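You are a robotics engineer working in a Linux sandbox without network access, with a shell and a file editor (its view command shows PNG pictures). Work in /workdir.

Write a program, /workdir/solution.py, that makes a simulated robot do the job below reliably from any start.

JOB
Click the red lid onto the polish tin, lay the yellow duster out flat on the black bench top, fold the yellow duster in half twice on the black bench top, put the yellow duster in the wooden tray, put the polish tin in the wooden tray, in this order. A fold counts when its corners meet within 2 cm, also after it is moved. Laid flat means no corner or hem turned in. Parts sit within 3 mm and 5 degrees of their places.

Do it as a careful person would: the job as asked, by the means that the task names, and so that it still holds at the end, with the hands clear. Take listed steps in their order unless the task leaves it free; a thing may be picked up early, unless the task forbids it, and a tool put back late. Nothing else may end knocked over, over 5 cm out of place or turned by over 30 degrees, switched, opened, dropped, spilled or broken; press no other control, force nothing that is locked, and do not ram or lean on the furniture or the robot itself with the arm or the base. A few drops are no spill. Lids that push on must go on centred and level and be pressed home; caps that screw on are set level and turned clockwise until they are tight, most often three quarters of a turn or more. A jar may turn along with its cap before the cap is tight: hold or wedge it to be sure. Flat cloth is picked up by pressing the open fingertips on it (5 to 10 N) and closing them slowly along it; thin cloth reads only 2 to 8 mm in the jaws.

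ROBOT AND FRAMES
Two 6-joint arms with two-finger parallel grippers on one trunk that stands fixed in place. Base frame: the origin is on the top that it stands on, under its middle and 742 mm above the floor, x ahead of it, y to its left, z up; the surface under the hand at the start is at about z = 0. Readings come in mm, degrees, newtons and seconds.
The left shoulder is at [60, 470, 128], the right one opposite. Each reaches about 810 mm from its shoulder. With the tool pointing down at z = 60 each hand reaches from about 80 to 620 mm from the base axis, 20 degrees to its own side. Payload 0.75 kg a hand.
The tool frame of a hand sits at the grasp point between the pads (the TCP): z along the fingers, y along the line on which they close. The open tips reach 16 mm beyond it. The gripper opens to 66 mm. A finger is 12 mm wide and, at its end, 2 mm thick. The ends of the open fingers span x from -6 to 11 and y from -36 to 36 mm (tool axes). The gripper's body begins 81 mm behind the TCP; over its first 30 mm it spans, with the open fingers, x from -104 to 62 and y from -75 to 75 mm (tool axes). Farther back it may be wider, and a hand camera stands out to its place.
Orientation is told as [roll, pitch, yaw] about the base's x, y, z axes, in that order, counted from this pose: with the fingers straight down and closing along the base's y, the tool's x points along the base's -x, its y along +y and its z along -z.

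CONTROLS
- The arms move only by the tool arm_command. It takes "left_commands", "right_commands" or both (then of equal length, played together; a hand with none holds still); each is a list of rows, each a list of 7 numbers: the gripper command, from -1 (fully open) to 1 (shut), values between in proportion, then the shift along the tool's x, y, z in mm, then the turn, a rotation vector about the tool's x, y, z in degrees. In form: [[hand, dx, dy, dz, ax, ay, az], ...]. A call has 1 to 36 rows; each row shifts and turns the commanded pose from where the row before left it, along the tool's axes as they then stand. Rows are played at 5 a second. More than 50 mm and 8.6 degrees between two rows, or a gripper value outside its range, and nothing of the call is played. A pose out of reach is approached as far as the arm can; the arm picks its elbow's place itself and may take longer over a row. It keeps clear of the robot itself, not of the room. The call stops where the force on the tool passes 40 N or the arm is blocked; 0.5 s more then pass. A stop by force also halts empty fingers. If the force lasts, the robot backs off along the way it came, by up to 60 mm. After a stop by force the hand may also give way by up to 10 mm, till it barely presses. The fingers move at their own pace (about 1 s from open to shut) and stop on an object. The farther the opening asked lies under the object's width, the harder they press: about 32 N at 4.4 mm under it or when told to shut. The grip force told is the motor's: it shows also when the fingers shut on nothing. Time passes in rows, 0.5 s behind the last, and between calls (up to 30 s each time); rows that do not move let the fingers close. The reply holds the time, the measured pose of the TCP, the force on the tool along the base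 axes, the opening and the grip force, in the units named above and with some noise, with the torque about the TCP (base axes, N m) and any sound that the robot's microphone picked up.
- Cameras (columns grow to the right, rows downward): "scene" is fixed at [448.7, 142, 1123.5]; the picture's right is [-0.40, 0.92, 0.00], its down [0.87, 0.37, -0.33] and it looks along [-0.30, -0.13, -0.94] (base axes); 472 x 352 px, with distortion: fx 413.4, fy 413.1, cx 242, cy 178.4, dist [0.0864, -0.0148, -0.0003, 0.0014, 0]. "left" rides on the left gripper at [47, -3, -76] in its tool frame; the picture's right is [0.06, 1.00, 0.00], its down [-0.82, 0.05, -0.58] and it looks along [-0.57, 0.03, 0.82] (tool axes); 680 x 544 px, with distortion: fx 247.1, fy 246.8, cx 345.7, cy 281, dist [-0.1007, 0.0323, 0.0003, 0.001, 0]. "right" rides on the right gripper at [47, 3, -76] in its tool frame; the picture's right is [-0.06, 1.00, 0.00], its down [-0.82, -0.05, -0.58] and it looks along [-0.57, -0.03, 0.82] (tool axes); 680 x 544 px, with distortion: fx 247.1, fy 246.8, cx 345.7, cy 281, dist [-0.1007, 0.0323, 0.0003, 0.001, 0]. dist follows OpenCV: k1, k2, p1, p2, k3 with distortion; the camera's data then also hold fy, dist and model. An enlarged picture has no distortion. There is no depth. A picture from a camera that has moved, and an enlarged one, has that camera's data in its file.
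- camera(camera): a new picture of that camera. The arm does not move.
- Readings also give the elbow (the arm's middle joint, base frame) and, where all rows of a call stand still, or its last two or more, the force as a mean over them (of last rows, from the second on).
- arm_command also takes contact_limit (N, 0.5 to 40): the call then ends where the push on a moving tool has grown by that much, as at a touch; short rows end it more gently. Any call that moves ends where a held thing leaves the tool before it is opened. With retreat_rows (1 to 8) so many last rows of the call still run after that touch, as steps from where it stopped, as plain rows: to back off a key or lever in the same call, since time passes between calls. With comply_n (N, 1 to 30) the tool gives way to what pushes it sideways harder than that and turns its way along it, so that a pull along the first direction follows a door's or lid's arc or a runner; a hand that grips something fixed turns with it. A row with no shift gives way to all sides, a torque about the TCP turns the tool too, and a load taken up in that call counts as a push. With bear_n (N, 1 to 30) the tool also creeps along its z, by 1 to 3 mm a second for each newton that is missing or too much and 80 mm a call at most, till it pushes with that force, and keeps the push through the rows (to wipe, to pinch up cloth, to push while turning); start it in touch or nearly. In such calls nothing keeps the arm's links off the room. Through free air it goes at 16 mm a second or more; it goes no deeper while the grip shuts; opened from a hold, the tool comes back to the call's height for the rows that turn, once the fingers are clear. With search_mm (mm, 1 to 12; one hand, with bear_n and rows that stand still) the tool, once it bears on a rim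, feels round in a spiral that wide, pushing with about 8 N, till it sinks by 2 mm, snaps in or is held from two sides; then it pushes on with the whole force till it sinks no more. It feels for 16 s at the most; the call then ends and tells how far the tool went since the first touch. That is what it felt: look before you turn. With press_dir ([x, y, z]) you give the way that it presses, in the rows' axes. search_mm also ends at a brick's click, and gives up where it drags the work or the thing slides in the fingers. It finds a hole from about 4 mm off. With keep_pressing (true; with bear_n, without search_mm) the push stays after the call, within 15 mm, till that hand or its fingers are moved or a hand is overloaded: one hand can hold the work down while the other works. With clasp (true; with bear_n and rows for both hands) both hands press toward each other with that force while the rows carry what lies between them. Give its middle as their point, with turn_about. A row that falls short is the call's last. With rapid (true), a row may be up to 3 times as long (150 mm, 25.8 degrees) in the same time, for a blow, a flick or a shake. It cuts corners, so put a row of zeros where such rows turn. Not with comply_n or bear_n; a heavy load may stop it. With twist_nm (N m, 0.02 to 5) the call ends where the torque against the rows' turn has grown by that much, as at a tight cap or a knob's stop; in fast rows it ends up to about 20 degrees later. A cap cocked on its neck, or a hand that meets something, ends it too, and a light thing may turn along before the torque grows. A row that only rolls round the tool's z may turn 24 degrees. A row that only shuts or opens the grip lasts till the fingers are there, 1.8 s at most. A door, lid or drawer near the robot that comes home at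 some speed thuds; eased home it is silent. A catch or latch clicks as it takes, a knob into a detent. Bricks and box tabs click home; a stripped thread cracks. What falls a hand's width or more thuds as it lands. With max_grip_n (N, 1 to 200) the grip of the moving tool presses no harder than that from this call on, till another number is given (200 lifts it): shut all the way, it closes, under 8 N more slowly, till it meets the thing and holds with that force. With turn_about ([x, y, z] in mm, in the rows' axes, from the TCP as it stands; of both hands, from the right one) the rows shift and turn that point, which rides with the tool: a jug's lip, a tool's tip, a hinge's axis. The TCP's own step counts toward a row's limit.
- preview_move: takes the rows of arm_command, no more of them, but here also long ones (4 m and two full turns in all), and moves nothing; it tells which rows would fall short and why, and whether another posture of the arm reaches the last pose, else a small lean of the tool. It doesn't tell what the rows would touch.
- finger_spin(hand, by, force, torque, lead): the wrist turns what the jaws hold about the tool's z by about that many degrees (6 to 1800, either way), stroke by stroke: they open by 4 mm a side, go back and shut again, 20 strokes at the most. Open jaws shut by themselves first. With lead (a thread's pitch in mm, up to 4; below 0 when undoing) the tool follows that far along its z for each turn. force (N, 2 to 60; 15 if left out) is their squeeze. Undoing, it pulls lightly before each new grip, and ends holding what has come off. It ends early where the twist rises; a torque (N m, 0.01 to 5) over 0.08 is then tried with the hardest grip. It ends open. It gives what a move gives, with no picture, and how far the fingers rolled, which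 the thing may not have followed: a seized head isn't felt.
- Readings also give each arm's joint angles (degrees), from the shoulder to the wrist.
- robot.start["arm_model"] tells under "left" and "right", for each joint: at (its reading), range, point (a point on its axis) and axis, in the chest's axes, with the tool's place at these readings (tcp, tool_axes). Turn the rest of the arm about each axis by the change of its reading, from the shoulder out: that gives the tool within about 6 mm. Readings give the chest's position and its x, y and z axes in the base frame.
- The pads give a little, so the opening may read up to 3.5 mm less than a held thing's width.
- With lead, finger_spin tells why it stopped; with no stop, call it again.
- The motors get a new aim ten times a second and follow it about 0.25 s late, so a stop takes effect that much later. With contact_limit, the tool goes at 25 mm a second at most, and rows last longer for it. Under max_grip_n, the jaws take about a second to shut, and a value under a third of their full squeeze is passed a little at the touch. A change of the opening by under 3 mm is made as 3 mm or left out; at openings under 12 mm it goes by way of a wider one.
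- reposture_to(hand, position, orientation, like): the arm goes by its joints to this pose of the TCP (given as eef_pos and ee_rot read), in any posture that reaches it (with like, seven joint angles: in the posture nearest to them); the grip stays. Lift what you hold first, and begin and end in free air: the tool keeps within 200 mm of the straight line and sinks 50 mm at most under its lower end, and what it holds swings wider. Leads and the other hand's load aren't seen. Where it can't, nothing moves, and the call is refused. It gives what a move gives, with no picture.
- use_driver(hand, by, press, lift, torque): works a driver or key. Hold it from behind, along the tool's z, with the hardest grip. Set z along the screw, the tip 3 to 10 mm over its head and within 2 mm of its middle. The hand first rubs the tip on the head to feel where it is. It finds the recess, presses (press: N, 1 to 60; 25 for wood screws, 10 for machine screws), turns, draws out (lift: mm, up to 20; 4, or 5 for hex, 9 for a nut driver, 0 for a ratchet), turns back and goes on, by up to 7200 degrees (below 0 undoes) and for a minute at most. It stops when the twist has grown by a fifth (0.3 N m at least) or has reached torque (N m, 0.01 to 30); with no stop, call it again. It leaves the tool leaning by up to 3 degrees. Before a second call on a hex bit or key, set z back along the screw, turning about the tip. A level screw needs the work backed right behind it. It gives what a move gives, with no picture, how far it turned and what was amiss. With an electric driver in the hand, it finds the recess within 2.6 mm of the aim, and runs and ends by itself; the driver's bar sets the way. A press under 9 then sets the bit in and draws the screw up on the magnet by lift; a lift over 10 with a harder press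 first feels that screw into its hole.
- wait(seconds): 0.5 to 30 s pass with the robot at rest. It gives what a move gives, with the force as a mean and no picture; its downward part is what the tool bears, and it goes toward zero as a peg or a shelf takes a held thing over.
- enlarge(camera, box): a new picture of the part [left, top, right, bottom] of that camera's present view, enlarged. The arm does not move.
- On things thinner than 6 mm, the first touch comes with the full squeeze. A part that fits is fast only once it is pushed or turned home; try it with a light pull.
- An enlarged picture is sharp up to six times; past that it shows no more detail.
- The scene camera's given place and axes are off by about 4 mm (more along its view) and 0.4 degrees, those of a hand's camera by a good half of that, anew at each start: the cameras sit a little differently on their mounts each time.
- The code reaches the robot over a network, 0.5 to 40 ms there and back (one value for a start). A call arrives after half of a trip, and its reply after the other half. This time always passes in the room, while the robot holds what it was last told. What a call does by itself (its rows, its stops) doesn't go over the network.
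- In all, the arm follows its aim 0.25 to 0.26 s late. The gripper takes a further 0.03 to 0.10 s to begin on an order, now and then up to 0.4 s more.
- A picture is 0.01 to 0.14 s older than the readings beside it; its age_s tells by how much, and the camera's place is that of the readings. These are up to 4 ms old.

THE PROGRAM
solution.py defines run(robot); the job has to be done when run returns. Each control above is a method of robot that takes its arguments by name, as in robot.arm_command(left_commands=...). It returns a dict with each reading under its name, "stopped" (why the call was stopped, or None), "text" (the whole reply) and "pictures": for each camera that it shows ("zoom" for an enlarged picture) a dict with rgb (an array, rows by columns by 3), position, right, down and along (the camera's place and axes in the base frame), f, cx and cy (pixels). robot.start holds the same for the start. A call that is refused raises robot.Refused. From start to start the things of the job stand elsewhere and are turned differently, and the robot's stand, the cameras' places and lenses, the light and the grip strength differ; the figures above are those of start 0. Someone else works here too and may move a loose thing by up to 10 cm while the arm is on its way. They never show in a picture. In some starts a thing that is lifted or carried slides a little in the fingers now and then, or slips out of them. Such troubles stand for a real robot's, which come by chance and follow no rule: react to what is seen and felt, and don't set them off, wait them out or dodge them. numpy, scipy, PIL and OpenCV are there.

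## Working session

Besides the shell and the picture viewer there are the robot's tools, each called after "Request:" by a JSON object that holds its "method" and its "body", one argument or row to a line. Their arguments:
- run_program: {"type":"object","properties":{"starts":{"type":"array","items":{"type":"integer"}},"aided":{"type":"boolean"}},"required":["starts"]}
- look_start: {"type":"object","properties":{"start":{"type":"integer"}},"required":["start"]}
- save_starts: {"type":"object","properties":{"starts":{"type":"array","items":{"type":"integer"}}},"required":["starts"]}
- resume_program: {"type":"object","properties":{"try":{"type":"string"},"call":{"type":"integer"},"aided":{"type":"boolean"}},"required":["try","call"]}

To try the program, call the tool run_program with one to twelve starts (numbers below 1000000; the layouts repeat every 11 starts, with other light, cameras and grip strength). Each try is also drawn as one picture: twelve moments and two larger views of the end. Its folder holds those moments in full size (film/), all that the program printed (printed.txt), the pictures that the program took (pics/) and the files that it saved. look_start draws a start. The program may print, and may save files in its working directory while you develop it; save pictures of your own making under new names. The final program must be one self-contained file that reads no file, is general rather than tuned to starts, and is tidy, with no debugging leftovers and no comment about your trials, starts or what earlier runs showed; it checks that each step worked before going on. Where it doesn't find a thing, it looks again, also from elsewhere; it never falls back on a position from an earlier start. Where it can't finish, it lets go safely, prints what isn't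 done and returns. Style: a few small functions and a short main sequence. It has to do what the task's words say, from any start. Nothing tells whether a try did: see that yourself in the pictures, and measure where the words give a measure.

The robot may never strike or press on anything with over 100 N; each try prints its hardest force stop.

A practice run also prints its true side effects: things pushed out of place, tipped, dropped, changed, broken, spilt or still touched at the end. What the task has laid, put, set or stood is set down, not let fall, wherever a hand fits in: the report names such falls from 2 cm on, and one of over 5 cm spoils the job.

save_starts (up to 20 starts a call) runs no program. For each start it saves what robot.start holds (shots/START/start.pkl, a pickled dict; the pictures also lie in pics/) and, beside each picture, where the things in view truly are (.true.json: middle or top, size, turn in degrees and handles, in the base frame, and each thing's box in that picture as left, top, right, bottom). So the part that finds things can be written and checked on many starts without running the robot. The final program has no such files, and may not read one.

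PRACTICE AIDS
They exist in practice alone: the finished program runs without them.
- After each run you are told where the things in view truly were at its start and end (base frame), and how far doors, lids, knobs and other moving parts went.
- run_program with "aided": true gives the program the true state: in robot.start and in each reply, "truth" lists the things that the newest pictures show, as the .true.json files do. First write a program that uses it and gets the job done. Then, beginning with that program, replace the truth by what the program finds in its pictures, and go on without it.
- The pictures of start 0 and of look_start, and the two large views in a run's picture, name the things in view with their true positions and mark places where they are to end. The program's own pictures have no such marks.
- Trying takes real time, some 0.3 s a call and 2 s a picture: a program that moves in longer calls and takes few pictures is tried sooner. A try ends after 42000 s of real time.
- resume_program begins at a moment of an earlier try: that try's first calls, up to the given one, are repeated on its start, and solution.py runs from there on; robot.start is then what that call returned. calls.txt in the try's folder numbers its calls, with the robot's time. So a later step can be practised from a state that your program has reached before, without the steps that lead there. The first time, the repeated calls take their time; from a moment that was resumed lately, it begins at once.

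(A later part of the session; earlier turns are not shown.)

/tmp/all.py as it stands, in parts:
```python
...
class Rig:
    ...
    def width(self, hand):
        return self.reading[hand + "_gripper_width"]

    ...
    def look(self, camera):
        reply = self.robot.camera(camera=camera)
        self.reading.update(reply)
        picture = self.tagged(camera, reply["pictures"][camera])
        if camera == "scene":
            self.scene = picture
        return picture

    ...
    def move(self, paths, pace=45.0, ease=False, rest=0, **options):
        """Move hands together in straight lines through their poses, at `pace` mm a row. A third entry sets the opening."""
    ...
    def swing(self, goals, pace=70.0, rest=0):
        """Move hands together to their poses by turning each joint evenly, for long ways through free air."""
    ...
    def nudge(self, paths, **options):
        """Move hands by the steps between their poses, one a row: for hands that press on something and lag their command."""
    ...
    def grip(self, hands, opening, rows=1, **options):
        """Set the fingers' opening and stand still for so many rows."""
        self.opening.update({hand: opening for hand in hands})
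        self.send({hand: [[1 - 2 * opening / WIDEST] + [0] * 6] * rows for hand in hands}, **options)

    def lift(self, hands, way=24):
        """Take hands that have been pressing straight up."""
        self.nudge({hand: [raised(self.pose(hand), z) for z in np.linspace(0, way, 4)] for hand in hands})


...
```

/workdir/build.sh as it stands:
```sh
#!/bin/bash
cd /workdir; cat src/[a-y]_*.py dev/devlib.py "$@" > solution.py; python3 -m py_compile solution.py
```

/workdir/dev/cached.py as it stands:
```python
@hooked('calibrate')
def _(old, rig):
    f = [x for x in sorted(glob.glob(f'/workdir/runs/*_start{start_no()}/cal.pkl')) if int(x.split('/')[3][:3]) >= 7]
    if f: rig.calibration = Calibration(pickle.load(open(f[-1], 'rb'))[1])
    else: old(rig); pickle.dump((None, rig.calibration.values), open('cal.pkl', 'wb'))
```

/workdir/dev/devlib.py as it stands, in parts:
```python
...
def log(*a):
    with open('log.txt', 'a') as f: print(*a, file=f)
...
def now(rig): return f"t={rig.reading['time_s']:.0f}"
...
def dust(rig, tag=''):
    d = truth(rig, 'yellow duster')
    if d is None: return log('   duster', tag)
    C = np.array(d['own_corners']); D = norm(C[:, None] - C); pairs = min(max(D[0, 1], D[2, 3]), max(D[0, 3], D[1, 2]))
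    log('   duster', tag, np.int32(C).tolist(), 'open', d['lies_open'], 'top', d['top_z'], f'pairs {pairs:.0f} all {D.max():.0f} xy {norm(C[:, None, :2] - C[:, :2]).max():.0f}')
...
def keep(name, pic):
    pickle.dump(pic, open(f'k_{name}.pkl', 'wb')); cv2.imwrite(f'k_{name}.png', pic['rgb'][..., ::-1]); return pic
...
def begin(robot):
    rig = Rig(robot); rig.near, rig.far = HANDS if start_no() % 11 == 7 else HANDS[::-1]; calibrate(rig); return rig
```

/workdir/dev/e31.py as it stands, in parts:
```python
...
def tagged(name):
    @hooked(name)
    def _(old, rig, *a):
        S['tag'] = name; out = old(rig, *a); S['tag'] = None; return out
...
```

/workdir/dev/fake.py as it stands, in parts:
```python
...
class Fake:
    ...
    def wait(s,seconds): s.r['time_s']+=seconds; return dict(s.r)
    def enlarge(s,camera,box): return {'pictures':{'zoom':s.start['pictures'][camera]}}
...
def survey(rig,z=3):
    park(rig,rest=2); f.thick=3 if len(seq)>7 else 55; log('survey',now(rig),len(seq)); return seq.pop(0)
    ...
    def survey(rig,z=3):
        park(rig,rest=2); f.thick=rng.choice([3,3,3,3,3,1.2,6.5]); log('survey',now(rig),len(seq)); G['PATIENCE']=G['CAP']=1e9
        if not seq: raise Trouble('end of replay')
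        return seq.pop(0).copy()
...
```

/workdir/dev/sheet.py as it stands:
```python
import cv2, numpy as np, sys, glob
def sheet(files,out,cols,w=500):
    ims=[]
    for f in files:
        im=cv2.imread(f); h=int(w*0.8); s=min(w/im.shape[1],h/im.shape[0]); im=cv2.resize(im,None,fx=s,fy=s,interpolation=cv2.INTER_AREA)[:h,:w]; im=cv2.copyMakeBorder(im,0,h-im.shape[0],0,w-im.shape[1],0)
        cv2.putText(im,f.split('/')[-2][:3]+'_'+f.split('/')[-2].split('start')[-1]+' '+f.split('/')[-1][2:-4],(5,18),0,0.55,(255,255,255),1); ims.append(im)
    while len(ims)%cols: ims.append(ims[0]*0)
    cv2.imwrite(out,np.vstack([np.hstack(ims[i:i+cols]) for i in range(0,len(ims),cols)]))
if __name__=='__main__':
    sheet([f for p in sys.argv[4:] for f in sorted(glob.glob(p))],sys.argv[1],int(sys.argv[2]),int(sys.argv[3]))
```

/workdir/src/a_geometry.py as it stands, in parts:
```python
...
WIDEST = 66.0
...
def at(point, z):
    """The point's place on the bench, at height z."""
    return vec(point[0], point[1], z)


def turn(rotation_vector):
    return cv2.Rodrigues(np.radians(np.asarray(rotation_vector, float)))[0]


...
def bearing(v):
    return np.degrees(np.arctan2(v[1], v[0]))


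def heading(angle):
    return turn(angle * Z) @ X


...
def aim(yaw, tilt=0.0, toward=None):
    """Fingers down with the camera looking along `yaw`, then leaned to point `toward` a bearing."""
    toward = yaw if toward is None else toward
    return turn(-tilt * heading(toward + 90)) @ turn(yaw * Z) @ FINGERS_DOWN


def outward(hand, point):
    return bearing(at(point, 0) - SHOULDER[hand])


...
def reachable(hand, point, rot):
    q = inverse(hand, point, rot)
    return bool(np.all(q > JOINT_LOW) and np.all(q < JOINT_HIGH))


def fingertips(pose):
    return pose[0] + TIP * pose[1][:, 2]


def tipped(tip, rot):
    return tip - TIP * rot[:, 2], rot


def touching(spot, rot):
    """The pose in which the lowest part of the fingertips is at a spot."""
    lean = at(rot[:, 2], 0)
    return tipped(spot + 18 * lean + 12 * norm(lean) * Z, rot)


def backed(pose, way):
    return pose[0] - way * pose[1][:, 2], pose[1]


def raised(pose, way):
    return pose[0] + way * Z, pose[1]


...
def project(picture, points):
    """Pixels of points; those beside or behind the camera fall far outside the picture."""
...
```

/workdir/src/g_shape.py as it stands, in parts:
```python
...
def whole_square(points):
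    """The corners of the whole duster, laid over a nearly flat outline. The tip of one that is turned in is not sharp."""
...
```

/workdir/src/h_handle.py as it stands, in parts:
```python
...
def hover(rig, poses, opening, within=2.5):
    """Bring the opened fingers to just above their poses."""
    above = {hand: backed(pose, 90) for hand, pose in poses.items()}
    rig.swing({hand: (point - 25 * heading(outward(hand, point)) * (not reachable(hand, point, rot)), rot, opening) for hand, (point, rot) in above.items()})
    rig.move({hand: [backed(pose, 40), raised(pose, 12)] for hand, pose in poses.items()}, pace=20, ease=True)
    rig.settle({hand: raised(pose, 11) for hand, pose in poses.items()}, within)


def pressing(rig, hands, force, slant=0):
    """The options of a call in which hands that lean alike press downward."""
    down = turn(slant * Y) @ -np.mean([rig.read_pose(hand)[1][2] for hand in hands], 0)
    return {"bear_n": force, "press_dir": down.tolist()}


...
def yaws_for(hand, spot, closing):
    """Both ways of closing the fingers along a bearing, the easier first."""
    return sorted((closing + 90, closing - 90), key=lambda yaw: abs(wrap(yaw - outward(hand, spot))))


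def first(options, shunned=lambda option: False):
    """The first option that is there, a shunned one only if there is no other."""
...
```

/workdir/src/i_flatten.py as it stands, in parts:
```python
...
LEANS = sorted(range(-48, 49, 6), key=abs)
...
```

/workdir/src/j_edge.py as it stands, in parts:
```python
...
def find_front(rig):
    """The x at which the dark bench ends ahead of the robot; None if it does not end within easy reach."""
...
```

View /workdir/v/a.png

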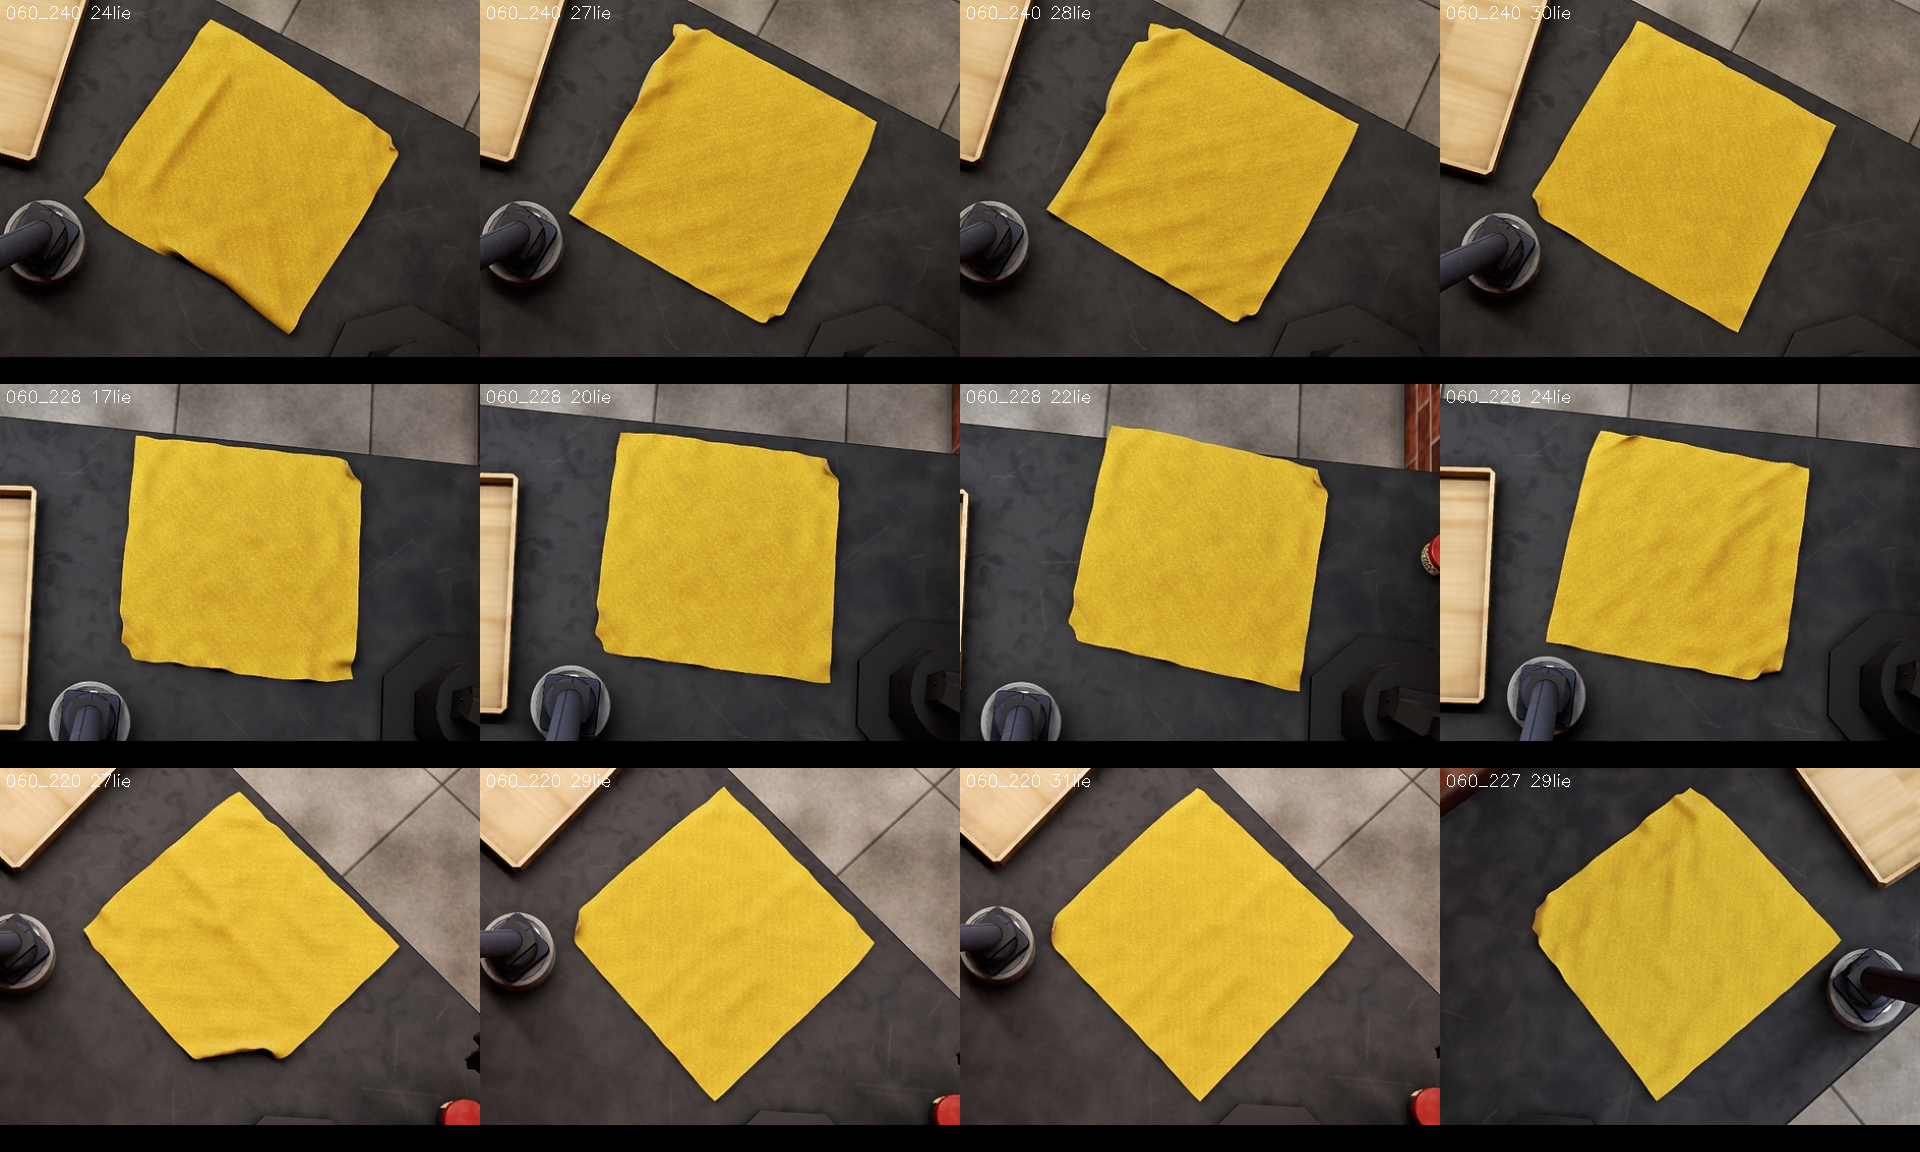

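```bash
cd /workdir; grep -n " 45[5-9]\.\| 46[0-1]\." runs/060_start223/calls.txt | head -20 | cut -c1-150; head -3 runs/060_start223/calls.txt | cut -c1-200; cat dev/ed.py; cat old/dev_033/lab2.py | head -40; diff <(cat old/src_054/i_*.py) src/i_flatten.py | head -120
```

```text
336:336 456.9 s arm_command
337:337 456.9 s camera
338:338 457.0 s enlarge
339:339 457.0 s camera
340:340 460.6 s arm_command
1 1.6 s arm_command
2 1.6 s camera
3 2.6 s enlarge
def sub(f,a,b):
    s=open(f).read(); assert s.count(a)==1,(f,a,s.count(a)); open(f,'w').write(s.replace(a,b))
def cut(f,a,b,new):
    s=open(f).read(); i=s.index(a); j=s.index(b,i) if b else len(s); open(f,'w').write(s[:i]+new+s[j:])
def tipped(tip, rot): return tip - TIP * rot[:, 2], rot
def tip_of(rig, hand): p, R = rig.pose(hand); return p + TIP * R[:, 2]
def yielding(hand, pose, force):
    """shift of the fingertips and turn of the tool under an upward force"""
    reach = norm((pose[0] - 184 * pose[1][:, 2] - SHOULDER[hand])[:2]) / 500; out, lean = heading(outward(hand, pose[0])), at(pose[1][:, 2], 0)
    return force * (0.4 * reach ** 2 * out + 0.75 * lean), force * np.cross(0.14 * reach ** 2 * out + 0.14 * lean, Z)
def nip(rig, poses, opening, force, ff=1.0, squeeze=200):
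    rig.swing({hand: (*backed(pose, 90), opening) for hand, pose in poses.items()})
    rig.move({hand: [backed(pose, 40), (pose[0] + 14 * Z, pose[1])] for hand, pose in poses.items()}, pace=20, ease=True)
    rig.settle({hand: (pose[0] + 13 * Z, pose[1]) for hand, pose in poses.items()}, 2.0)
    rig.move({hand: [(pose[0] + 3 * Z, pose[1])] for hand, pose in poses.items()}, pace=8)
    rows = {}
    for hand, pose in poses.items():
        shift, twist = yielding(hand, pose, force); g = 1 - 2 * opening / WIDEST
        path = [tipped(pose[0] + TIP * pose[1][:, 2] - k * ff * shift, turn(-k * twist) @ pose[1]) for k in (0, 0, 0.2, 0.45, 0.7, 0.9, 1, 1, 1)]
        rows[hand] = rows_for(path, [opening] * 7 + [0])
    a = {hand: rig.pose(hand)[0] - pose[0] for hand, pose in poses.items()}
    down = -np.mean([pose[1][2] for pose in poses.values()], 0)
    rig.send(rows, bear_n=force, press_dir=[float(v) for v in down], max_grip_n=squeeze)
    for hand, pose in poses.items():
        rig.command[hand], rig.opening[hand] = rig.joints(hand), 0
        log('   pinched', hand, a[hand], '->', rig.pose(hand)[0] - pose[0], 'turn', turn_between(pose[1], rig.pose(hand)[1]), rig.width(hand), rig.reading[hand + '_grip_force'], rig.reading[hand + '_ft_force'], rig.reading['stopped'], rig.reading['time_s'])
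        keep(f'{rig.count}shut{hand}', rig.look(hand))
    dust(rig, 'shut'); tips = {hand: tip_of(rig, hand) for hand in poses}
    rig.move({hand: [tipped(at(tips[hand], 25), pose[1])] for hand, pose in poses.items()}, pace=10, rest=1); log('   lifted', [rig.width(hand) for hand in poses], [tip_of(rig, h) - tips[h] for h in poses])
    return tips
def fold2(rig, near, points, insets, opening, force, lean, tilt, end, shift, slack, squeeze):
    far, s = other(near), side(near)
    Q = quad(points); Q = Q[np.argsort(Q[:, 1] * s)]; a, b = sorted(Q[2:], key=lambda c: c[0]); along = unit(b - a); line = np.cross(Z, along); line *= np.sign(line[1] * s)
    mid = Q.mean(0) + shift * along; row = (points[abs((points - mid) @ along) < 36] - mid) @ line
    lo, hi = np.median(row[row < 0]) - 2 + insets[0], np.median(row[row > 0]) + 2 - insets[1]
    mid, span, b0 = mid + (lo + hi) / 2 * line, hi - lo, bearing(line); tw = wrap(90 * s - b0); way = X; hang = end - 190 * way
    log('fold2', mid, span, b0)
    tips = nip(rig, {hand: tipped(mid + sign * span / 2 * line, aim(b0 + 90 + 90 * sign, lean)) for hand, sign in ((near, 1), (far, -1))}, opening, force, 28, squeeze)
    span = min(span, norm(tips[near] - tips[far])) - slack; log('span', span)
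    path = [(at(mid, 90), 0, 0), (at(mid, 170), 0, 0), (at((mid + hang) / 2, 170), tw / 2, 0), (at(hang, 170), tw, 0)]
    path += [(at(hang + d * way, z), tw, k * tilt) for d, z, k in ((5, 148, 0), (55, 122, 0.2), (115, 70, 0.6), (170, 28, 1), (190, 17, 1), (198, 18, 0.6), (206, 18, 0.2), (212, 40, 0), (212, 90, 0))]
    poses = {hand: [tipped(m + sign * span / 2 * heading(b0 + t), turn(-ti * heading(bearing(-way) + 90)) @ aim(b0 + t + 90 + 90 * sign, lean)) for m, t, ti in path] for hand, sign in ((near, 1), (far, -1))}
    rig.move({h: poses[h][:4] for h in HANDS}, pace=28, rest=3); show(rig, 'hang'); shots(rig, 'hang')
    if np.ptp(corners(rig)[:, :2], axis=0).max() > 70: return False
7c7
< Pull = namedtuple("Pull", "pose way opening")  # shut fingers press in a pose, and open so far while they are drawn along a way
---
> Pull = namedtuple("Pull", "pose way")  # shut fingers press in a pose and are drawn along a way
95,96c95,96
<         plan = first(options, awkward)
<         if plan is None:
---
>         plans[hand] = first(options, awkward)
>         if plans[hand] is None:
98d97
<         plans[hand] = plan._replace(slack=SIDE - 3 - edge.length)
107,111d105
< def first_pull(hand, poses, way, opening, fence):
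<     return first(Pull((point, rot), way, opening) for point, rot in poses
<                  if all(has_room(p, rot, fence) and reachable(hand, p, rot) for p in (point, point + way, point - 60 * rot[:, 2])))
< 
< 
116,123c110,111
<     return first_pull(hand, poses, way, 0.0, fence) if slidable(spot, spot + way) else None
< 
< 
< def stroke(hand, corner, fence):
<     """The pull in which one fingertip holds the cloth down while the other, a little raised, sweeps a curled corner outward."""
<     spot, roll = corner.place - (WIDEST + 2) * corner.out, turn(ROCK * np.cross(corner.out, Z))
<     poses = (touching(spot, roll @ aim(yaw, lean)) for lean in LEANS for yaw in yaws_for(hand, spot, bearing(corner.out)))
<     return first_pull(hand, poses, WIDEST / 2 * corner.out, WIDEST, fence) if slidable(spot, corner.place) else None
---
>     return first(Pull((point, rot), way) for point, rot in poses if slidable(spot, spot + way)
>                  and all(has_room(p, rot, fence) and reachable(hand, p, rot) for p in (point, point + way, point - 60 * rot[:, 2])))
127c115
<     """For each hand, a pull or stroke for its corner that lies farthest short of its place; none if much is turned in."""
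---
>     """For each hand, a pull on its corner that lies farthest short of its place; none if much is turned in."""
131c119
<         for corner in sorted((corner for corner in square if flaw(corner) > (10 if corner.sharp and done < 2 else 15)), key=flaw):
---
>         for corner in sorted((corner for corner in square if corner.sharp and flaw(corner) > (10 if done < 2 else 15)), key=flaw):
133,134c121
<             fence, way = (middle, side(hand) * Y), corner.place - corner.tip + 8 * corner.out
<             option = pull(hand, points, corner.tip, way, fence) if corner.sharp and done != 2 else stroke(hand, corner, fence)
---
>             option = pull(hand, points, corner.tip, corner.place - corner.tip + 8 * corner.out, (middle, side(hand) * Y))
154c141
<     hover(rig, {hand: pose for hand, (pose, *_) in pulls.items()}, 0.0, 1.5)
---
>     hover(rig, {hand: pose for hand, (pose, _) in pulls.items()}, 0.0, 1.5)
156,159c143,145
<         rig.move({hand: [raised(pose, 2)] for hand, (pose, *_) in pulls.items()}, pace=8)
<         shares = np.r_[0, 0, 0, np.linspace(0, 1, 4 + int(max(norm(way) for _, way, _ in pulls.values()) / 12)), 1]
<         rig.nudge({hand: [(point + share * way, rot, before * opening) for share, before in zip(shares, np.r_[0, shares])]
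<                    for hand, ((point, rot), way, opening) in pulls.items()}, **pressing(rig, pulls, 4))
---
>         rig.move({hand: [raised(pose, 2)] for hand, (pose, _) in pulls.items()}, pace=8)
>         shares = np.r_[0, 0, 0, np.linspace(0, 1, 4 + int(max(norm(way) for _, way in pulls.values()) / 12)), 1]
>         rig.nudge({hand: [(point + share * way, rot) for share in shares] for hand, ((point, rot), way) in pulls.items()}, **pressing(rig, pulls, 4))
179c165
<     return pulls or (corner_pulls(points, done) if done < 4 and cover(points) > 0.9 else {})
---
>     return pulls or (corner_pulls(points, done) if done < 3 and cover(points) > 0.9 else {})
```

```bash
cd /workdir; cat > dev/e35.py <<'E'
CAP = 1e9
def closeup(rig, hand, spot, tag, views=((0, 0), (60, 20), (-60, 20))):
    for k, (yaw, tilt) in enumerate(views):
        rot = aim(outward(hand, spot) + yaw, tilt)
        pose = tipped(at(spot, 34) - 28 * heading(outward(hand, spot) + yaw), rot)
        if not reachable(hand, *pose): log('unreachable', yaw, tilt); continue
        rig.swing({hand: (*raised(pose, 50), WIDEST)}); rig.move({hand: [pose]}, pace=20, rest=2)
        pic = rig.look(hand); u, v = project(pic, at(spot, 5))[0]
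        box = [int(np.clip(u - 110, 0, 460)), int(np.clip(v - 90, 0, 364))]; box += [box[0] + 220, box[1] + 180]
        keep(f'{N[0]:02d}{tag}_{k}', rig.tagged(hand, rig.robot.enlarge(camera=hand, box=box)['pictures']['zoom']))
        rig.move({hand: [raised(pose, 50)]})
def worst(points): return max(whole_square(points), key=flaw)
def run(robot):
    rig = begin(robot); log('T', time.time()); rig.front = find_front(rig)
    points = survey(rig); c = worst(points); log(c)
    closeup(rig, 'left', c.place - 15 * c.out, 'a'); closeup(rig, 'right', c.place - 15 * c.out, 'b', ((0, 10), (-60, 20)))
    survey(rig); log('T', time.time())
E
./build.sh dev/full.py dev/cached.py dev/e35.py
```

```text
(no output)
```

Request:
{"method": "resume_program", "body": {
  "try": "060_start223",
  "call": 339,
  "aided": true
}}

```text
start 223: the program ran to its end; ended at 481 s after 34 calls; force stops 0; side effects: none; picture: runs/061_start223/film.png
truly, at the start (base frame, mm): polish tin middle [287.0, -219.0, 18.0], turned -111.0 degrees; polish tin lid middle [325.0, -465.0, 7.0], turned -121.0 degrees; yellow duster middle [-170.0, -111.0, 25.0], its own corners [[-115.0, -114.0, 1.0], [-190.0, -9.0, 2.0], [-115.0, -147.0, 24.0], [-171.0, -222.0, 1.0]], 18% lying open; black bench top top [90.0, -100.0, 0.0], turned 90.0 degrees; wooden tray top [78.0, 219.0, 6.0], turned 95.0 degrees
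truly, at the end (base frame, mm): polish tin middle [281.0, -534.0, 18.0], turned -160.0 degrees; polish tin lid middle [281.0, -534.0, 33.0], turned -124.0 degrees; yellow duster middle [224.0, -158.0, 2.0], its own corners [[67.0, 4.0, 3.0], [68.0, -311.0, 7.0], [377.0, -315.0, 2.0], [371.0, -19.0, 8.0]], 100% lying open; black bench top top [90.0, -100.0, 0.0], turned 90.0 degrees; wooden tray top [78.0, 219.0, 6.0], turned 95.0 degrees; wooden tray middle [78.0, 219.0, 14.0], turned 95.0 degrees
```

```bash
cd /workdir; cat runs/061_start223/log.txt | cut -c1-250; python3 dev/sheet.py v/a.png 3 640 'runs/061_start223/k_01[ab]_*.png'
```

```text
T 1798838303.2620177
   front 408.25
   duster LIE 1 t=457 cover=1.010 sides=[315.4 307.3 307.2 298.9] frame=[320.  318.8] [[67, 4, 3], [68, -311, 7], [377, -315, 2], [371, -19, 8]] open 1.0 top 8.0 pairs 309 all 445 xy 445
   flaws [(382, -8, 13, False), (68, -5, -1, True), (64, -319, 3, True), (378, -322, 5, True)]
Corner(place=array([382.2,  -8.8,   0. ]), out=array([0.7, 0.7, 0. ]), tip=array([366.9, -11.7,   0. ]), short=np.float64(12.919287886165598), sharp=np.False_)
   duster LIE 2 t=481 cover=1.011 sides=[316.8 306.1 308.7 299.1] frame=[320.1 319. ] [[67, 4, 3], [68, -311, 7], [377, -315, 2], [371, -19, 8]] open 1.0 top 8.0 pairs 309 all 445 xy 445
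   flaws [(382, -8, 13, False), (68, -4, -2, True), (64, -318, 3, True), (378, -322, 4, True)]
T 1798838329.64757
```

View /workdir/v/a.png

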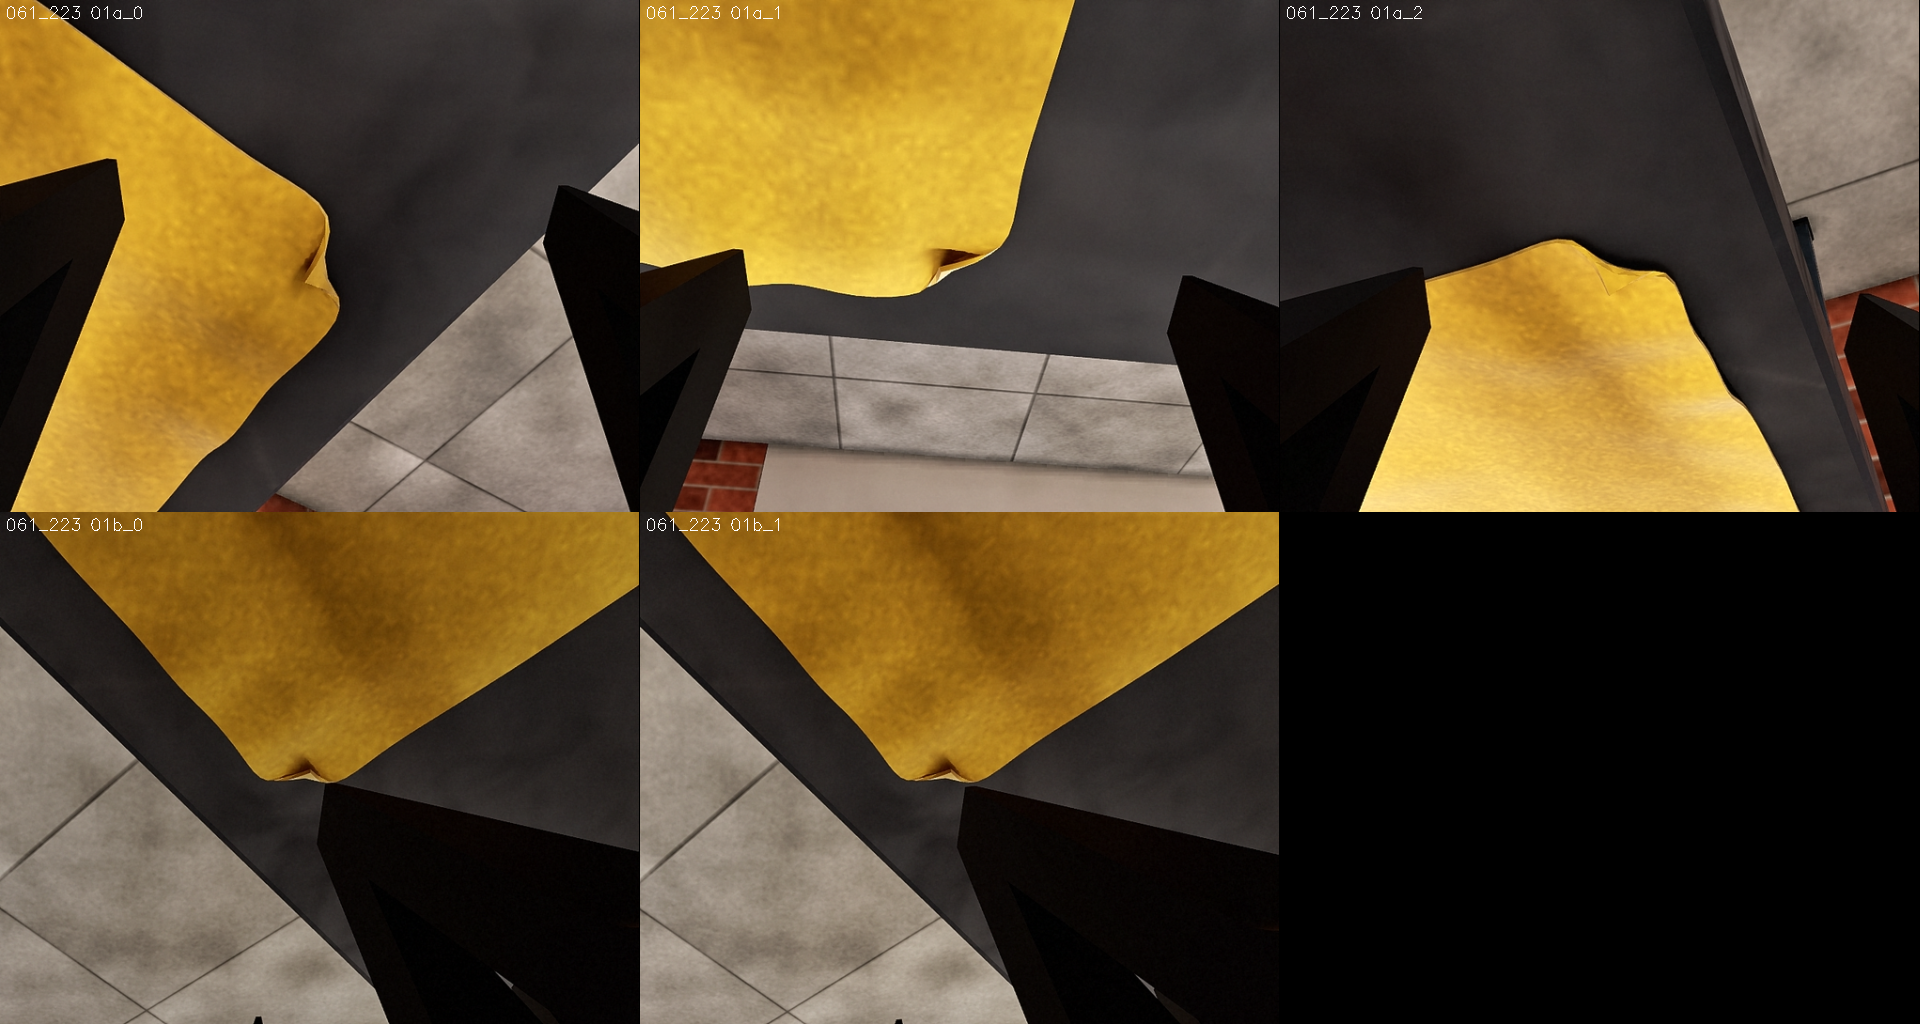

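```bash
cd /workdir; for d in runs/05[34]_start*; do grep -h "LIE\|flaws\|> tug" $d/log.txt | awk -v d=$d '/LIE/{l=$0} /flaws/{if(t!=""){print d; print "  B " pl; print "    " pf; print "    " t; print "  A " l; print "    " $0; t=""}; pf=$0; pl=l} /> tug/{if($0 ~ /stroke/) t=$0}' ; done | sed -e 's/sides=.*frame=[^]]*]//' -e 's/duster LIE//' -e 's/pairs.*//' | cut -c1-200 | head -150
```

```text
runs/054_start100
  B     5 t=150 cover=0.965  [[360, -331, 1], [93, -313, 1], [80, -17, 6], [372, -29, 1]] open 0.96 top 18.0 
       flaws [(388, -26, 21, True), (74, -22, 3, True), (70, -336, 17, False), (384, -340, 25, False)]
    > tug t=150 left pull at [363.1 -44.9] way [24.9 15.5] lean 6; right stroke at [ 342.4 -287. ] way [ 23.  -23.6] lean 24;
  A     6 t=167 cover=0.991  [[390, -341, 3], [95, -314, 1], [82, -18, 6], [391, -26, 2]] open 0.99 top 10.0 
       flaws [(390, -28, 7, True), (77, -23, 3, True), (72, -337, 17, False), (386, -342, 0, True)]
runs/054_start100
  B     6 t=167 cover=0.991  [[390, -341, 3], [95, -314, 1], [82, -18, 6], [391, -26, 2]] open 0.99 top 10.0 
       flaws [(390, -28, 7, True), (77, -23, 3, True), (72, -337, 17, False), (386, -342, 0, True)]
    > tug t=167 right stroke at [ 119.2 -289.6] way [-23.7 -23. ] lean 7;
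  A     7 t=179 cover=0.989  [[390, -341, 3], [96, -314, 1], [82, -18, 6], [391, -26, 2]] open 0.99 top 10.0 
       flaws [(391, -28, 7, True), (77, -23, 3, True), (72, -337, 19, False), (386, -342, 0, True)]
runs/054_start100
  B     7 t=179 cover=0.989  [[390, -341, 3], [96, -314, 1], [82, -18, 6], [391, -26, 2]] open 0.99 top 10.0 
       flaws [(391, -28, 7, True), (77, -23, 3, True), (72, -337, 19, False), (386, -342, 0, True)]
    > tug t=179 right stroke at [ 119.1 -289.4] way [-23.7 -23. ] lean 7;
  A     8 t=191 cover=0.989  [[390, -341, 3], [97, -314, 1], [82, -18, 6], [391, -26, 2]] open 0.99 top 10.0 
       flaws [(391, -28, 7, True), (77, -23, 3, True), (72, -337, 19, False), (386, -342, 0, True)]
runs/054_start100
  B     8 t=191 cover=0.989  [[390, -341, 3], [97, -314, 1], [82, -18, 6], [391, -26, 2]] open 0.99 top 10.0 
       flaws [(391, -28, 7, True), (77, -23, 3, True), (72, -337, 19, False), (386, -342, 0, True)]
    > tug t=191 right stroke at [ 121.2 -290.3] way [-23.7 -23. ] lean 0;
  A     9 t=204 cover=0.996  [[373, -357, 4], [75, -338, 1], [62, -37, 5], [372, -42, 2]] open 0.99 top 9.0 
       flaws [(372, -44, 7, True), (58, -42, 2, True), (55, -356, 12, False), (369, -358, 1, True)]
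runs/054_start100
  B     10 t=234 cover=0.984  [[355, -334, 4], [59, -313, 1], [45, -14, 11], [346, -33, 1]] open 0.97 top 16.0 
       flaws [(355, -22, 23, True), (41, -19, 3, True), (38, -333, 13, False), (352, -336, 1, True)]
    > tug t=234 left pull at [335.8 -49.6] way [19.8 24. ] lean 6; right stroke at [  85.1 -284.7] way [-23.6 -23.1] lean 7;
  A     11 t=250 cover=0.997  [[360, -327, 4], [62, -312, 1], [44, -14, 10], [350, -13, 2]] open 1.0 top 11.0 
       flaws [(356, -328, 1, True), (352, -14, 8, True), (38, -18, 6, True), (42, -332, 13, False)]
runs/054_start100
  B     11 t=250 cover=0.997  [[360, -327, 4], [62, -312, 1], [44, -14, 10], [350, -13, 2]] open 1.0 top 11.0 
       flaws [(356, -328, 1, True), (352, -14, 8, True), (38, -18, 6, True), (42, -332, 13, False)]
    > tug t=250 right stroke at [  89.9 -284.2] way [-23.1 -23.6] lean 0;
  A     12 t=263 cover=0.997  [[341, -347, 4], [43, -331, 1], [31, -35, 17], [334, -32, 3]] open 1.0 top 17.0 
       flaws [(337, -348, 0, True), (335, -34, 7, True), (21, -36, 8, True), (23, -350, 12, False)]
runs/054_start100
  B     14 t=314 cover=1.006  [[363, -343, 3], [70, -307, 1], [75, -5, 3], [388, -37, 2]] open 1.0 top 7.0 
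       flaws [(387, -36, 7, True), (74, -11, 0, True), (48, -324, 12, False), (361, -349, 6, True)]
    > tug t=314 right stroke at [  99.1 -279. ] way [-25.1 -21.4] lean 6;
  A     15 t=326 cover=0.997  [[327, -372, 3], [34, -335, 1], [38, -37, 3], [351, -63, 2]] open 1.0 top 9.0 
       flaws [(351, -64, 7, True), (38, -39, 1, True), (13, -352, 12, False), (326, -377, 6, True)]
runs/054_start100
  B     17 t=375 cover=1.007  [[364, -333, 1], [71, -298, 1], [76, 4, 3], [387, -26, 3]] open 1.0 top 9.0 
       flaws [(388, -27, 8, True), (75, -1, 0, True), (49, -314, 12, False), (362, -340, 7, True)]
    > tug t=375 right stroke at [ 100.3 -269.1] way [-25.2 -21.4] lean 6;
  A     18 t=388 cover=1.005  [[347, -346, 1], [51, -315, 1], [55, -14, 3], [366, -39, 3]] open 1.0 top 9.0 
       flaws [(367, -41, 7, True), (54, -18, 0, True), (31, -331, 11, False), (344, -354, 6, True)]
runs/054_start100
  B     18 t=388 cover=1.005  [[347, -346, 1], [51, -315, 1], [55, -14, 3], [366, -39, 3]] open 1.0 top 9.0 
       flaws [(367, -41, 7, True), (54, -18, 0, True), (31, -331, 11, False), (344, -354, 6, True)]
    > tug t=388 right stroke at [  81.2 -286.7] way [-25.  -21.6] lean 7;
  A     19 t=401 cover=1.002  [[346, -347, 1], [52, -313, 1], [55, -14, 3], [366, -39, 3]] open 1.0 top 9.0 
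       flaws [(367, -41, 8, True), (54, -18, 1, True), (31, -331, 12, False), (344, -354, 7, True)]
runs/054_start100
  B     19 t=401 cover=1.002  [[346, -347, 1], [52, -313, 1], [55, -14, 3], [366, -39, 3]] open 1.0 top 9.0 
       flaws [(367, -41, 8, True), (54, -18, 1, True), (31, -331, 12, False), (344, -354, 7, True)]
    > tug t=401 right stroke at [  81.2 -286.2] way [-25.  -21.6] lean 7;
  A     20 t=414 cover=1.001  [[346, -347, 1], [54, -313, 1], [55, -14, 3], [366, -39, 3]] open 1.0 top 9.0 
       flaws [(367, -41, 8, True), (54, -18, 1, True), (31, -331, 14, False), (344, -354, 7, True)]
runs/054_start105
  B     32 t=887 cover=0.998  [[373, -327, 1], [69, -317, 10], [69, -8, 6], [374, -25, 12]] open 0.99 top 12.0 
       flaws [(383, -15, 12, False), (69, -6, 1, True), (60, -320, 9, False), (374, -329, 7, True)]
    > tug t=887 right stroke at [ 107.7 -273. ] way [-24.  -22.6] lean 7; left stroke at [339.4 -67.1] way [24.  22.6] lean 24;
  A     33 t=904 cover=0.988  [[373, -327, 1], [68, -316, 10], [71, -8, 6], [372, -22, 11]] open 0.98 top 11.0 
       flaws [(383, -15, 12, True), (69, -6, 3, True), (59, -320, 9, True), (373, -329, 6, True)]
runs/054_start107
  B     12 t=392 cover=0.997  [[66, -322, 2], [86, -20, 1], [385, -13, 1], [353, -293, 1]] open 0.98 top 12.0 
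       flaws [(379, -8, 4, True), (65, -5, 12, False), (63, -319, 0, True), (377, -322, 26, True)]
    > tug t=392 left stroke at [106.2 -60.1] way [-23.2  23.5] lean 30; right pull at [ 358.3 -289.6] way [ 18.4 -30.3] lean 0;
  A     13 t=409 cover=0.966  [[62, -318, 3], [88, -22, 1], [382, -32, 1], [345, -309, 1]] open 0.96 top 10.0 
       flaws [(381, -21, 12, True), (68, -7, 11, False), (53, -320, 8, True), (367, -335, 21, True)]
runs/054_start107
  B     13 t=409 cover=0.966  [[62, -318, 3], [88, -22, 1], [382, -32, 1], [345, -309, 1]] open 0.96 top 10.0 
       flaws [(381, -21, 12, True), (68, -7, 11, False), (53, -320, 8, True), (367, -335, 21, True)]
    > tug t=409 left stroke at [107.2 -63.2] way [-22.2  24.4] lean 30; right stroke at [ 325.7 -281.3] way [ 22.2 -24.4] lean 18;
  A     14 t=425 cover=0.931  [[82, -331, 2], [96, -24, 1], [394, -60, 1], [365, -333, 1]] open 0.93 top 12.0 
       flaws [(402, -44, 22, True), (89, -25, 2, True), (69, -338, 14, True), (383, -358, 20, False)]
runs/054_start107
  B     14 t=425 cover=0.931  [[82, -331, 2], [96, -24, 1], [394, -60, 1], [365, -333, 1]] open 0.93 top 12.0 
       flaws [(402, -44, 22, True), (89, -25, 2, True), (69, -338, 14, True), (383, -358, 20, False)]
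    > tug t=425 left pull at [380.  -68.3] way [22.2 20.5] lean 12; right stroke at [ 343.1 -304.3] way [ 21.8 -24.7] lean 18;
  A     15 t=441 cover=0.969  [[84, -330, 2], [98, -25, 1], [409, -44, 1], [367, -330, 1]] open 0.96 top 16.0 
       flaws [(409, -40, 8, True), (95, -21, 3, True), (76, -334, 8, True), (389, -353, 22, False)]
runs/054_start107
  B     17 t=498 cover=1.000  [[71, 6, 1], [385, -12, 1], [369, -317, 1], [71, -289, 1]] open 0.98 top 11.0 
       flaws [(382, -5, 7, True), (69, 9, 2, True), (54, -303, 10, False), (367, -319, 7, True)]
    > tug t=498 right stroke at [ 102.5 -257.4] way [-24.4 -22.2] lean 7;
  A     18 t=511 cover=0.997  [[71, 6, 1], [385, -12, 1], [369, -317, 1], [73, -289, 1]] open 0.98 top 11.0 
       flaws [(383, -5, 8, True), (69, 10, 3, True), (54, -303, 11, False), (367, -318, 6, True)]
runs/054_start107
  B     18 t=511 cover=0.997  [[71, 6, 1], [385, -12, 1], [369, -317, 1], [73, -289, 1]] open 0.98 top 11.0 
       flaws [(383, -5, 8, True), (69, 10, 3, True), (54, -303, 11, False), (367, -318, 6, True)]
    > tug t=511 right stroke at [ 102.5 -257.1] way [-24.4 -22.2] lean 7;
  A     19 t=523 cover=0.996  [[71, 6, 1], [385, -12, 1], [369, -317, 1], [74, -290, 1]] open 0.98 top 11.0 
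       flaws [(383, -5, 8, True), (69, 10, 3, True), (54, -303, 12, False), (367, -318, 6, True)]
runs/054_start107
  B     19 t=523 cover=0.996  [[71, 6, 1], [385, -12, 1], [369, -317, 1], [74, -290, 1]] open 0.98 top 11.0 
       flaws [(383, -5, 8, True), (69, 10, 3, True), (54, -303, 12, False), (367, -318, 6, True)]
    > tug t=523 right stroke at [ 104.5 -257.9] way [-24.4 -22.2] lean 0;
  A     20 t=536 cover=0.999  [[64, -1, 1], [376, -24, 1], [356, -329, 1], [57, -302, 1]] open 0.99 top 10.0 
       flaws [(374, -18, 8, True), (61, 2, 3, True), (40, -311, 8, False), (354, -331, 7, True)]
runs/054_start108
  B     21 t=522 cover=0.945  [[72, -33, 3], [382, -27, 11], [383, -331, 4], [86, -311, 1]] open 0.96 top 14.0 
       flaws [(388, -336, 14, True), (384, -22, 5, True), (70, -26, 8, True), (74, -340, 15, True)]
    > tug t=522 right stroke at [ 121.9 -292.1] way [-23.  -23.6] lean 0;
  A     22 t=536 cover=0.952  [[57, -47, 3], [366, -46, 11], [367, -347, 4], [72, -333, 1]] open 0.96 top 11.0 
       flaws [(371, -354, 14, True), (368, -40, 6, True), (54, -43, 7, True), (57, -357, 14, True)]
runs/054_start108
  B     25 t=603 cover=0.976  [[357, 8, 1], [373, -298, 7], [65, -317, 4], [77, -21, 1]] open 0.98 top 11.0 
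       flaws [(376, -301, 8, True), (359, 11, 10, True), (45, -5, 18, False), (62, -319, 6, True)]
    > tug t=603 left stroke at [ 87.7 -59.4] way [-24.6  22. ] lean 42;
  A     26 t=618 cover=0.970  [[357, 8, 1], [373, -298, 7], [65, -317, 4], [78, -27, 1]] open 0.98 top 11.0 
       flaws [(377, -302, 9, True), (358, 11, 10, True), (45, -6, 22, False), (63, -320, 6, True)]
runs/054_start108
  B     26 t=618 cover=0.970  [[357, 8, 1], [373, -298, 7], [65, -317, 4], [78, -27, 1]] open 0.98 top 11.0 
       flaws [(377, -302, 9, True), (358, 11, 10, True), (45, -6, 22, False), (63, -320, 6, True)]
    > tug t=618 left stroke at [ 87.6 -60.6] way [-24.6  21.9] lean 42;
  A     27 t=633 cover=0.965  [[357, 8, 1], [373, -298, 7], [65, -317, 4], [78, -28, 1]] open 0.98 top 12.0 
       flaws [(377, -302, 10, True), (359, 10, 10, True), (45, -7, 23, False), (63, -320, 7, True)]
runs/054_start108
  B     29 t=684 cover=0.976  [[370, -15, 8], [373, -320, 10], [64, -332, 5], [85, -33, 1]] open 0.99 top 11.0 
       flaws [(376, -327, 9, True), (371, -14, 6, True), (57, -18, 16, False), (62, -332, 6, True)]
    > tug t=684 left stroke at [ 98.8 -73.2] way [-23.7  23. ] lean 36;
  A     30 t=700 cover=0.968  [[370, -15, 8], [373, -320, 10], [64, -332, 5], [92, -41, 1]] open 0.98 top 12.0 
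       flaws [(376, -329, 9, True), (373, -15, 6, True), (59, -18, 23, False), (62, -332, 5, True)]
runs/054_start108
  B     30 t=700 cover=0.968  [[370, -15, 8], [373, -320, 10], [64, -332, 5], [92, -41, 1]] open 0.98 top 12.0 
       flaws [(376, -329, 9, True), (373, -15, 6, True), (59, -18, 23, False), (62, -332, 5, True)]
    > tug t=700 left stroke at [100.3 -73.5] way [-23.6  23.1] lean 36;
  A     31 t=715 cover=0.969  [[352, 2, 8], [351, -305, 10], [41, -309, 5], [73, -21, 1]] open 0.98 top 12.0 
       flaws [(356, 0, 5, True), (42, 2, 20, False), (40, -311, 6, True), (354, -313, 10, True)]
runs/054_start108
  B     31 t=715 cover=0.969  [[352, 2, 8], [351, -305, 10], [41, -309, 5], [73, -21, 1]] open 0.98 top 12.0 
       flaws [(356, 0, 5, True), (42, 2, 20, False), (40, -311, 6, True), (354, -313, 10, True)]
    > tug t=715 left stroke at [ 81.1 -53.5] way [-23.2  23.5] lean 42;
  A     32 t=728 cover=0.962  [[352, 2, 8], [351, -305, 10], [41, -309, 5], [75, -25, 1]] open 0.97 top 12.0 
       flaws [(356, 0, 6, True), (42, 2, 24, False), (41, -311, 6, True), (355, -313, 11, True)]
runs/054_start108
  B     35 t=792 cover=0.977  [[360, -2, 1], [369, -308, 11], [61, -327, 4], [76, -27, 1]] open 0.99 top 11.0 
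       flaws [(374, -315, 9, True), (361, -1, 6, True), (47, -14, 16, True), (60, -328, 5, True)]
    > tug t=792 left stroke at [ 88.7 -69.1] way [-24.3  22.4] lean 42;
  A     36 t=808 cover=0.965  [[360, -2, 1], [369, -308, 11], [61, -327, 4], [81, -37, 1]] open 0.98 top 12.0 
       flaws [(374, -316, 10, True), (362, -2, 7, True), (48, -15, 24, False), (61, -328, 5, True)]
runs/054_start108
  B     36 t=808 cover=0.965  [[360, -2, 1], [369, -308, 11], [61, -327, 4], [81, -37, 1]] open 0.98 top 12.0 
       flaws [(374, -316, 10, True), (362, -2, 7, True), (48, -15, 24, False), (61, -328, 5, True)]
    > tug t=808 left stroke at [ 90.2 -69.9] way [-24.2  22.4] lean 42;
  A     37 t=823 cover=0.955  [[332, 21, 1], [340, -287, 11], [31, -301, 4], [66, -17, 6]] open 0.98 top 12.0 
       flaws [(344, -295, 10, True), (337, 18, 8, True), (23, 10, 33, False), (30, -303, 5, True)]
```

```bash
cd /workdir; cat > dev/e36.py <<'E'
def peek(rig, hand, spot, tag):
    pic = rig.look(hand); u, v = project(pic, at(spot, 3))[0]
    box = [int(np.clip(u - 130, 0, 420)), int(np.clip(v - 105, 0, 334))]; box += [box[0] + 260, box[1] + 210]
    keep(f'{N[0]:02d}{tag}', rig.tagged(hand, rig.robot.enlarge(camera=hand, box=box)['pictures']['zoom'])); rig.look('scene')
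    dust(rig, f"{tag} {now(rig)} tip {fingertips(rig.pose(hand))} w={rig.width(hand)}")
def iron(rig, hand, c, start, end, force, roll, tag):
    spot = c.place - start * c.out; fence = None
    pose = first(p for lean in LEANS for yaw in yaws_for(hand, spot, bearing(c.out)) for p in [touching(spot, turn(roll * np.cross(c.out, Z)) @ aim(yaw, lean))] if reachable(hand, *p) and reachable(hand, p[0] + 33 * c.out, p[1]) and reachable(hand, *backed(p, 60)))
    log('iron', pose[0], 'lean', np.degrees(np.arccos(-pose[1][2, 2])))
    hover(rig, {hand: pose}, 0.0, 1.5); rig.move({hand: [raised(pose, 2)]}, pace=8)
    press = pressing(rig, [hand], force); rig.grip([hand], 0, 5, keep_pressing=True, **press); peek(rig, hand, c.place, tag + '0')
    before = 0
    for k, opening in enumerate(end):
        point, rot = rig.pose(hand); n = 6
        rig.nudge({hand: [(point + s * (opening - before) / 2 * c.out, rot, before + s * (opening - before)) for s in (0, .2, .4, .6, .8, 1, 1)]}, keep_pressing=True, **press); before = opening
        peek(rig, hand, c.place, f'{tag}{k + 1}')
    rig.lift([hand], 30); peek(rig, hand, c.place, tag + '8'); rig.robot.wait(seconds=5); peek(rig, hand, c.place, tag + '9')
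def run(robot):
    rig = begin(robot); log('T', time.time()); rig.front = find_front(rig)
    points = survey(rig); c = worst(points); log(c)
    iron(rig, 'right', c, 58, (25, 38, 48, 62), 4, 0, 'a')
    survey(rig); log('T', time.time())
E
./build.sh dev/full.py dev/cached.py dev/e35.py dev/e36.py
```

```text
(no output)
```

Request:
{"method": "resume_program", "body": {
  "try": "060_start223",
  "call": 339,
  "aided": true
}}

```text
start 223: the program ran to its end; ended at 484 s after 43 calls; force stops 0; side effects: none; picture: runs/062_start223/film.png
truly, at the start (base frame, mm): polish tin middle [287.0, -219.0, 18.0], turned -111.0 degrees; polish tin lid middle [325.0, -465.0, 7.0], turned -121.0 degrees; yellow duster middle [-170.0, -111.0, 25.0], its own corners [[-115.0, -114.0, 1.0], [-190.0, -9.0, 2.0], [-115.0, -147.0, 24.0], [-171.0, -222.0, 1.0]], 18% lying open; black bench top top [90.0, -100.0, 0.0], turned 90.0 degrees; wooden tray top [78.0, 219.0, 6.0], turned 95.0 degrees
truly, at the end (base frame, mm): polish tin middle [281.0, -534.0, 18.0], turned -160.0 degrees; polish tin lid middle [281.0, -534.0, 33.0], turned -124.0 degrees; yellow duster middle [223.0, -158.0, 2.0], its own corners [[67.0, 4.0, 3.0], [68.0, -311.0, 7.0], [377.0, -315.0, 2.0], [380.0, -8.0, 9.0]], 100% lying open; black bench top top [90.0, -100.0, 0.0], turned 90.0 degrees; wooden tray top [78.0, 219.0, 6.0], turned 95.0 degrees; wooden tray middle [78.0, 219.0, 14.0], turned 95.0 degrees
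```

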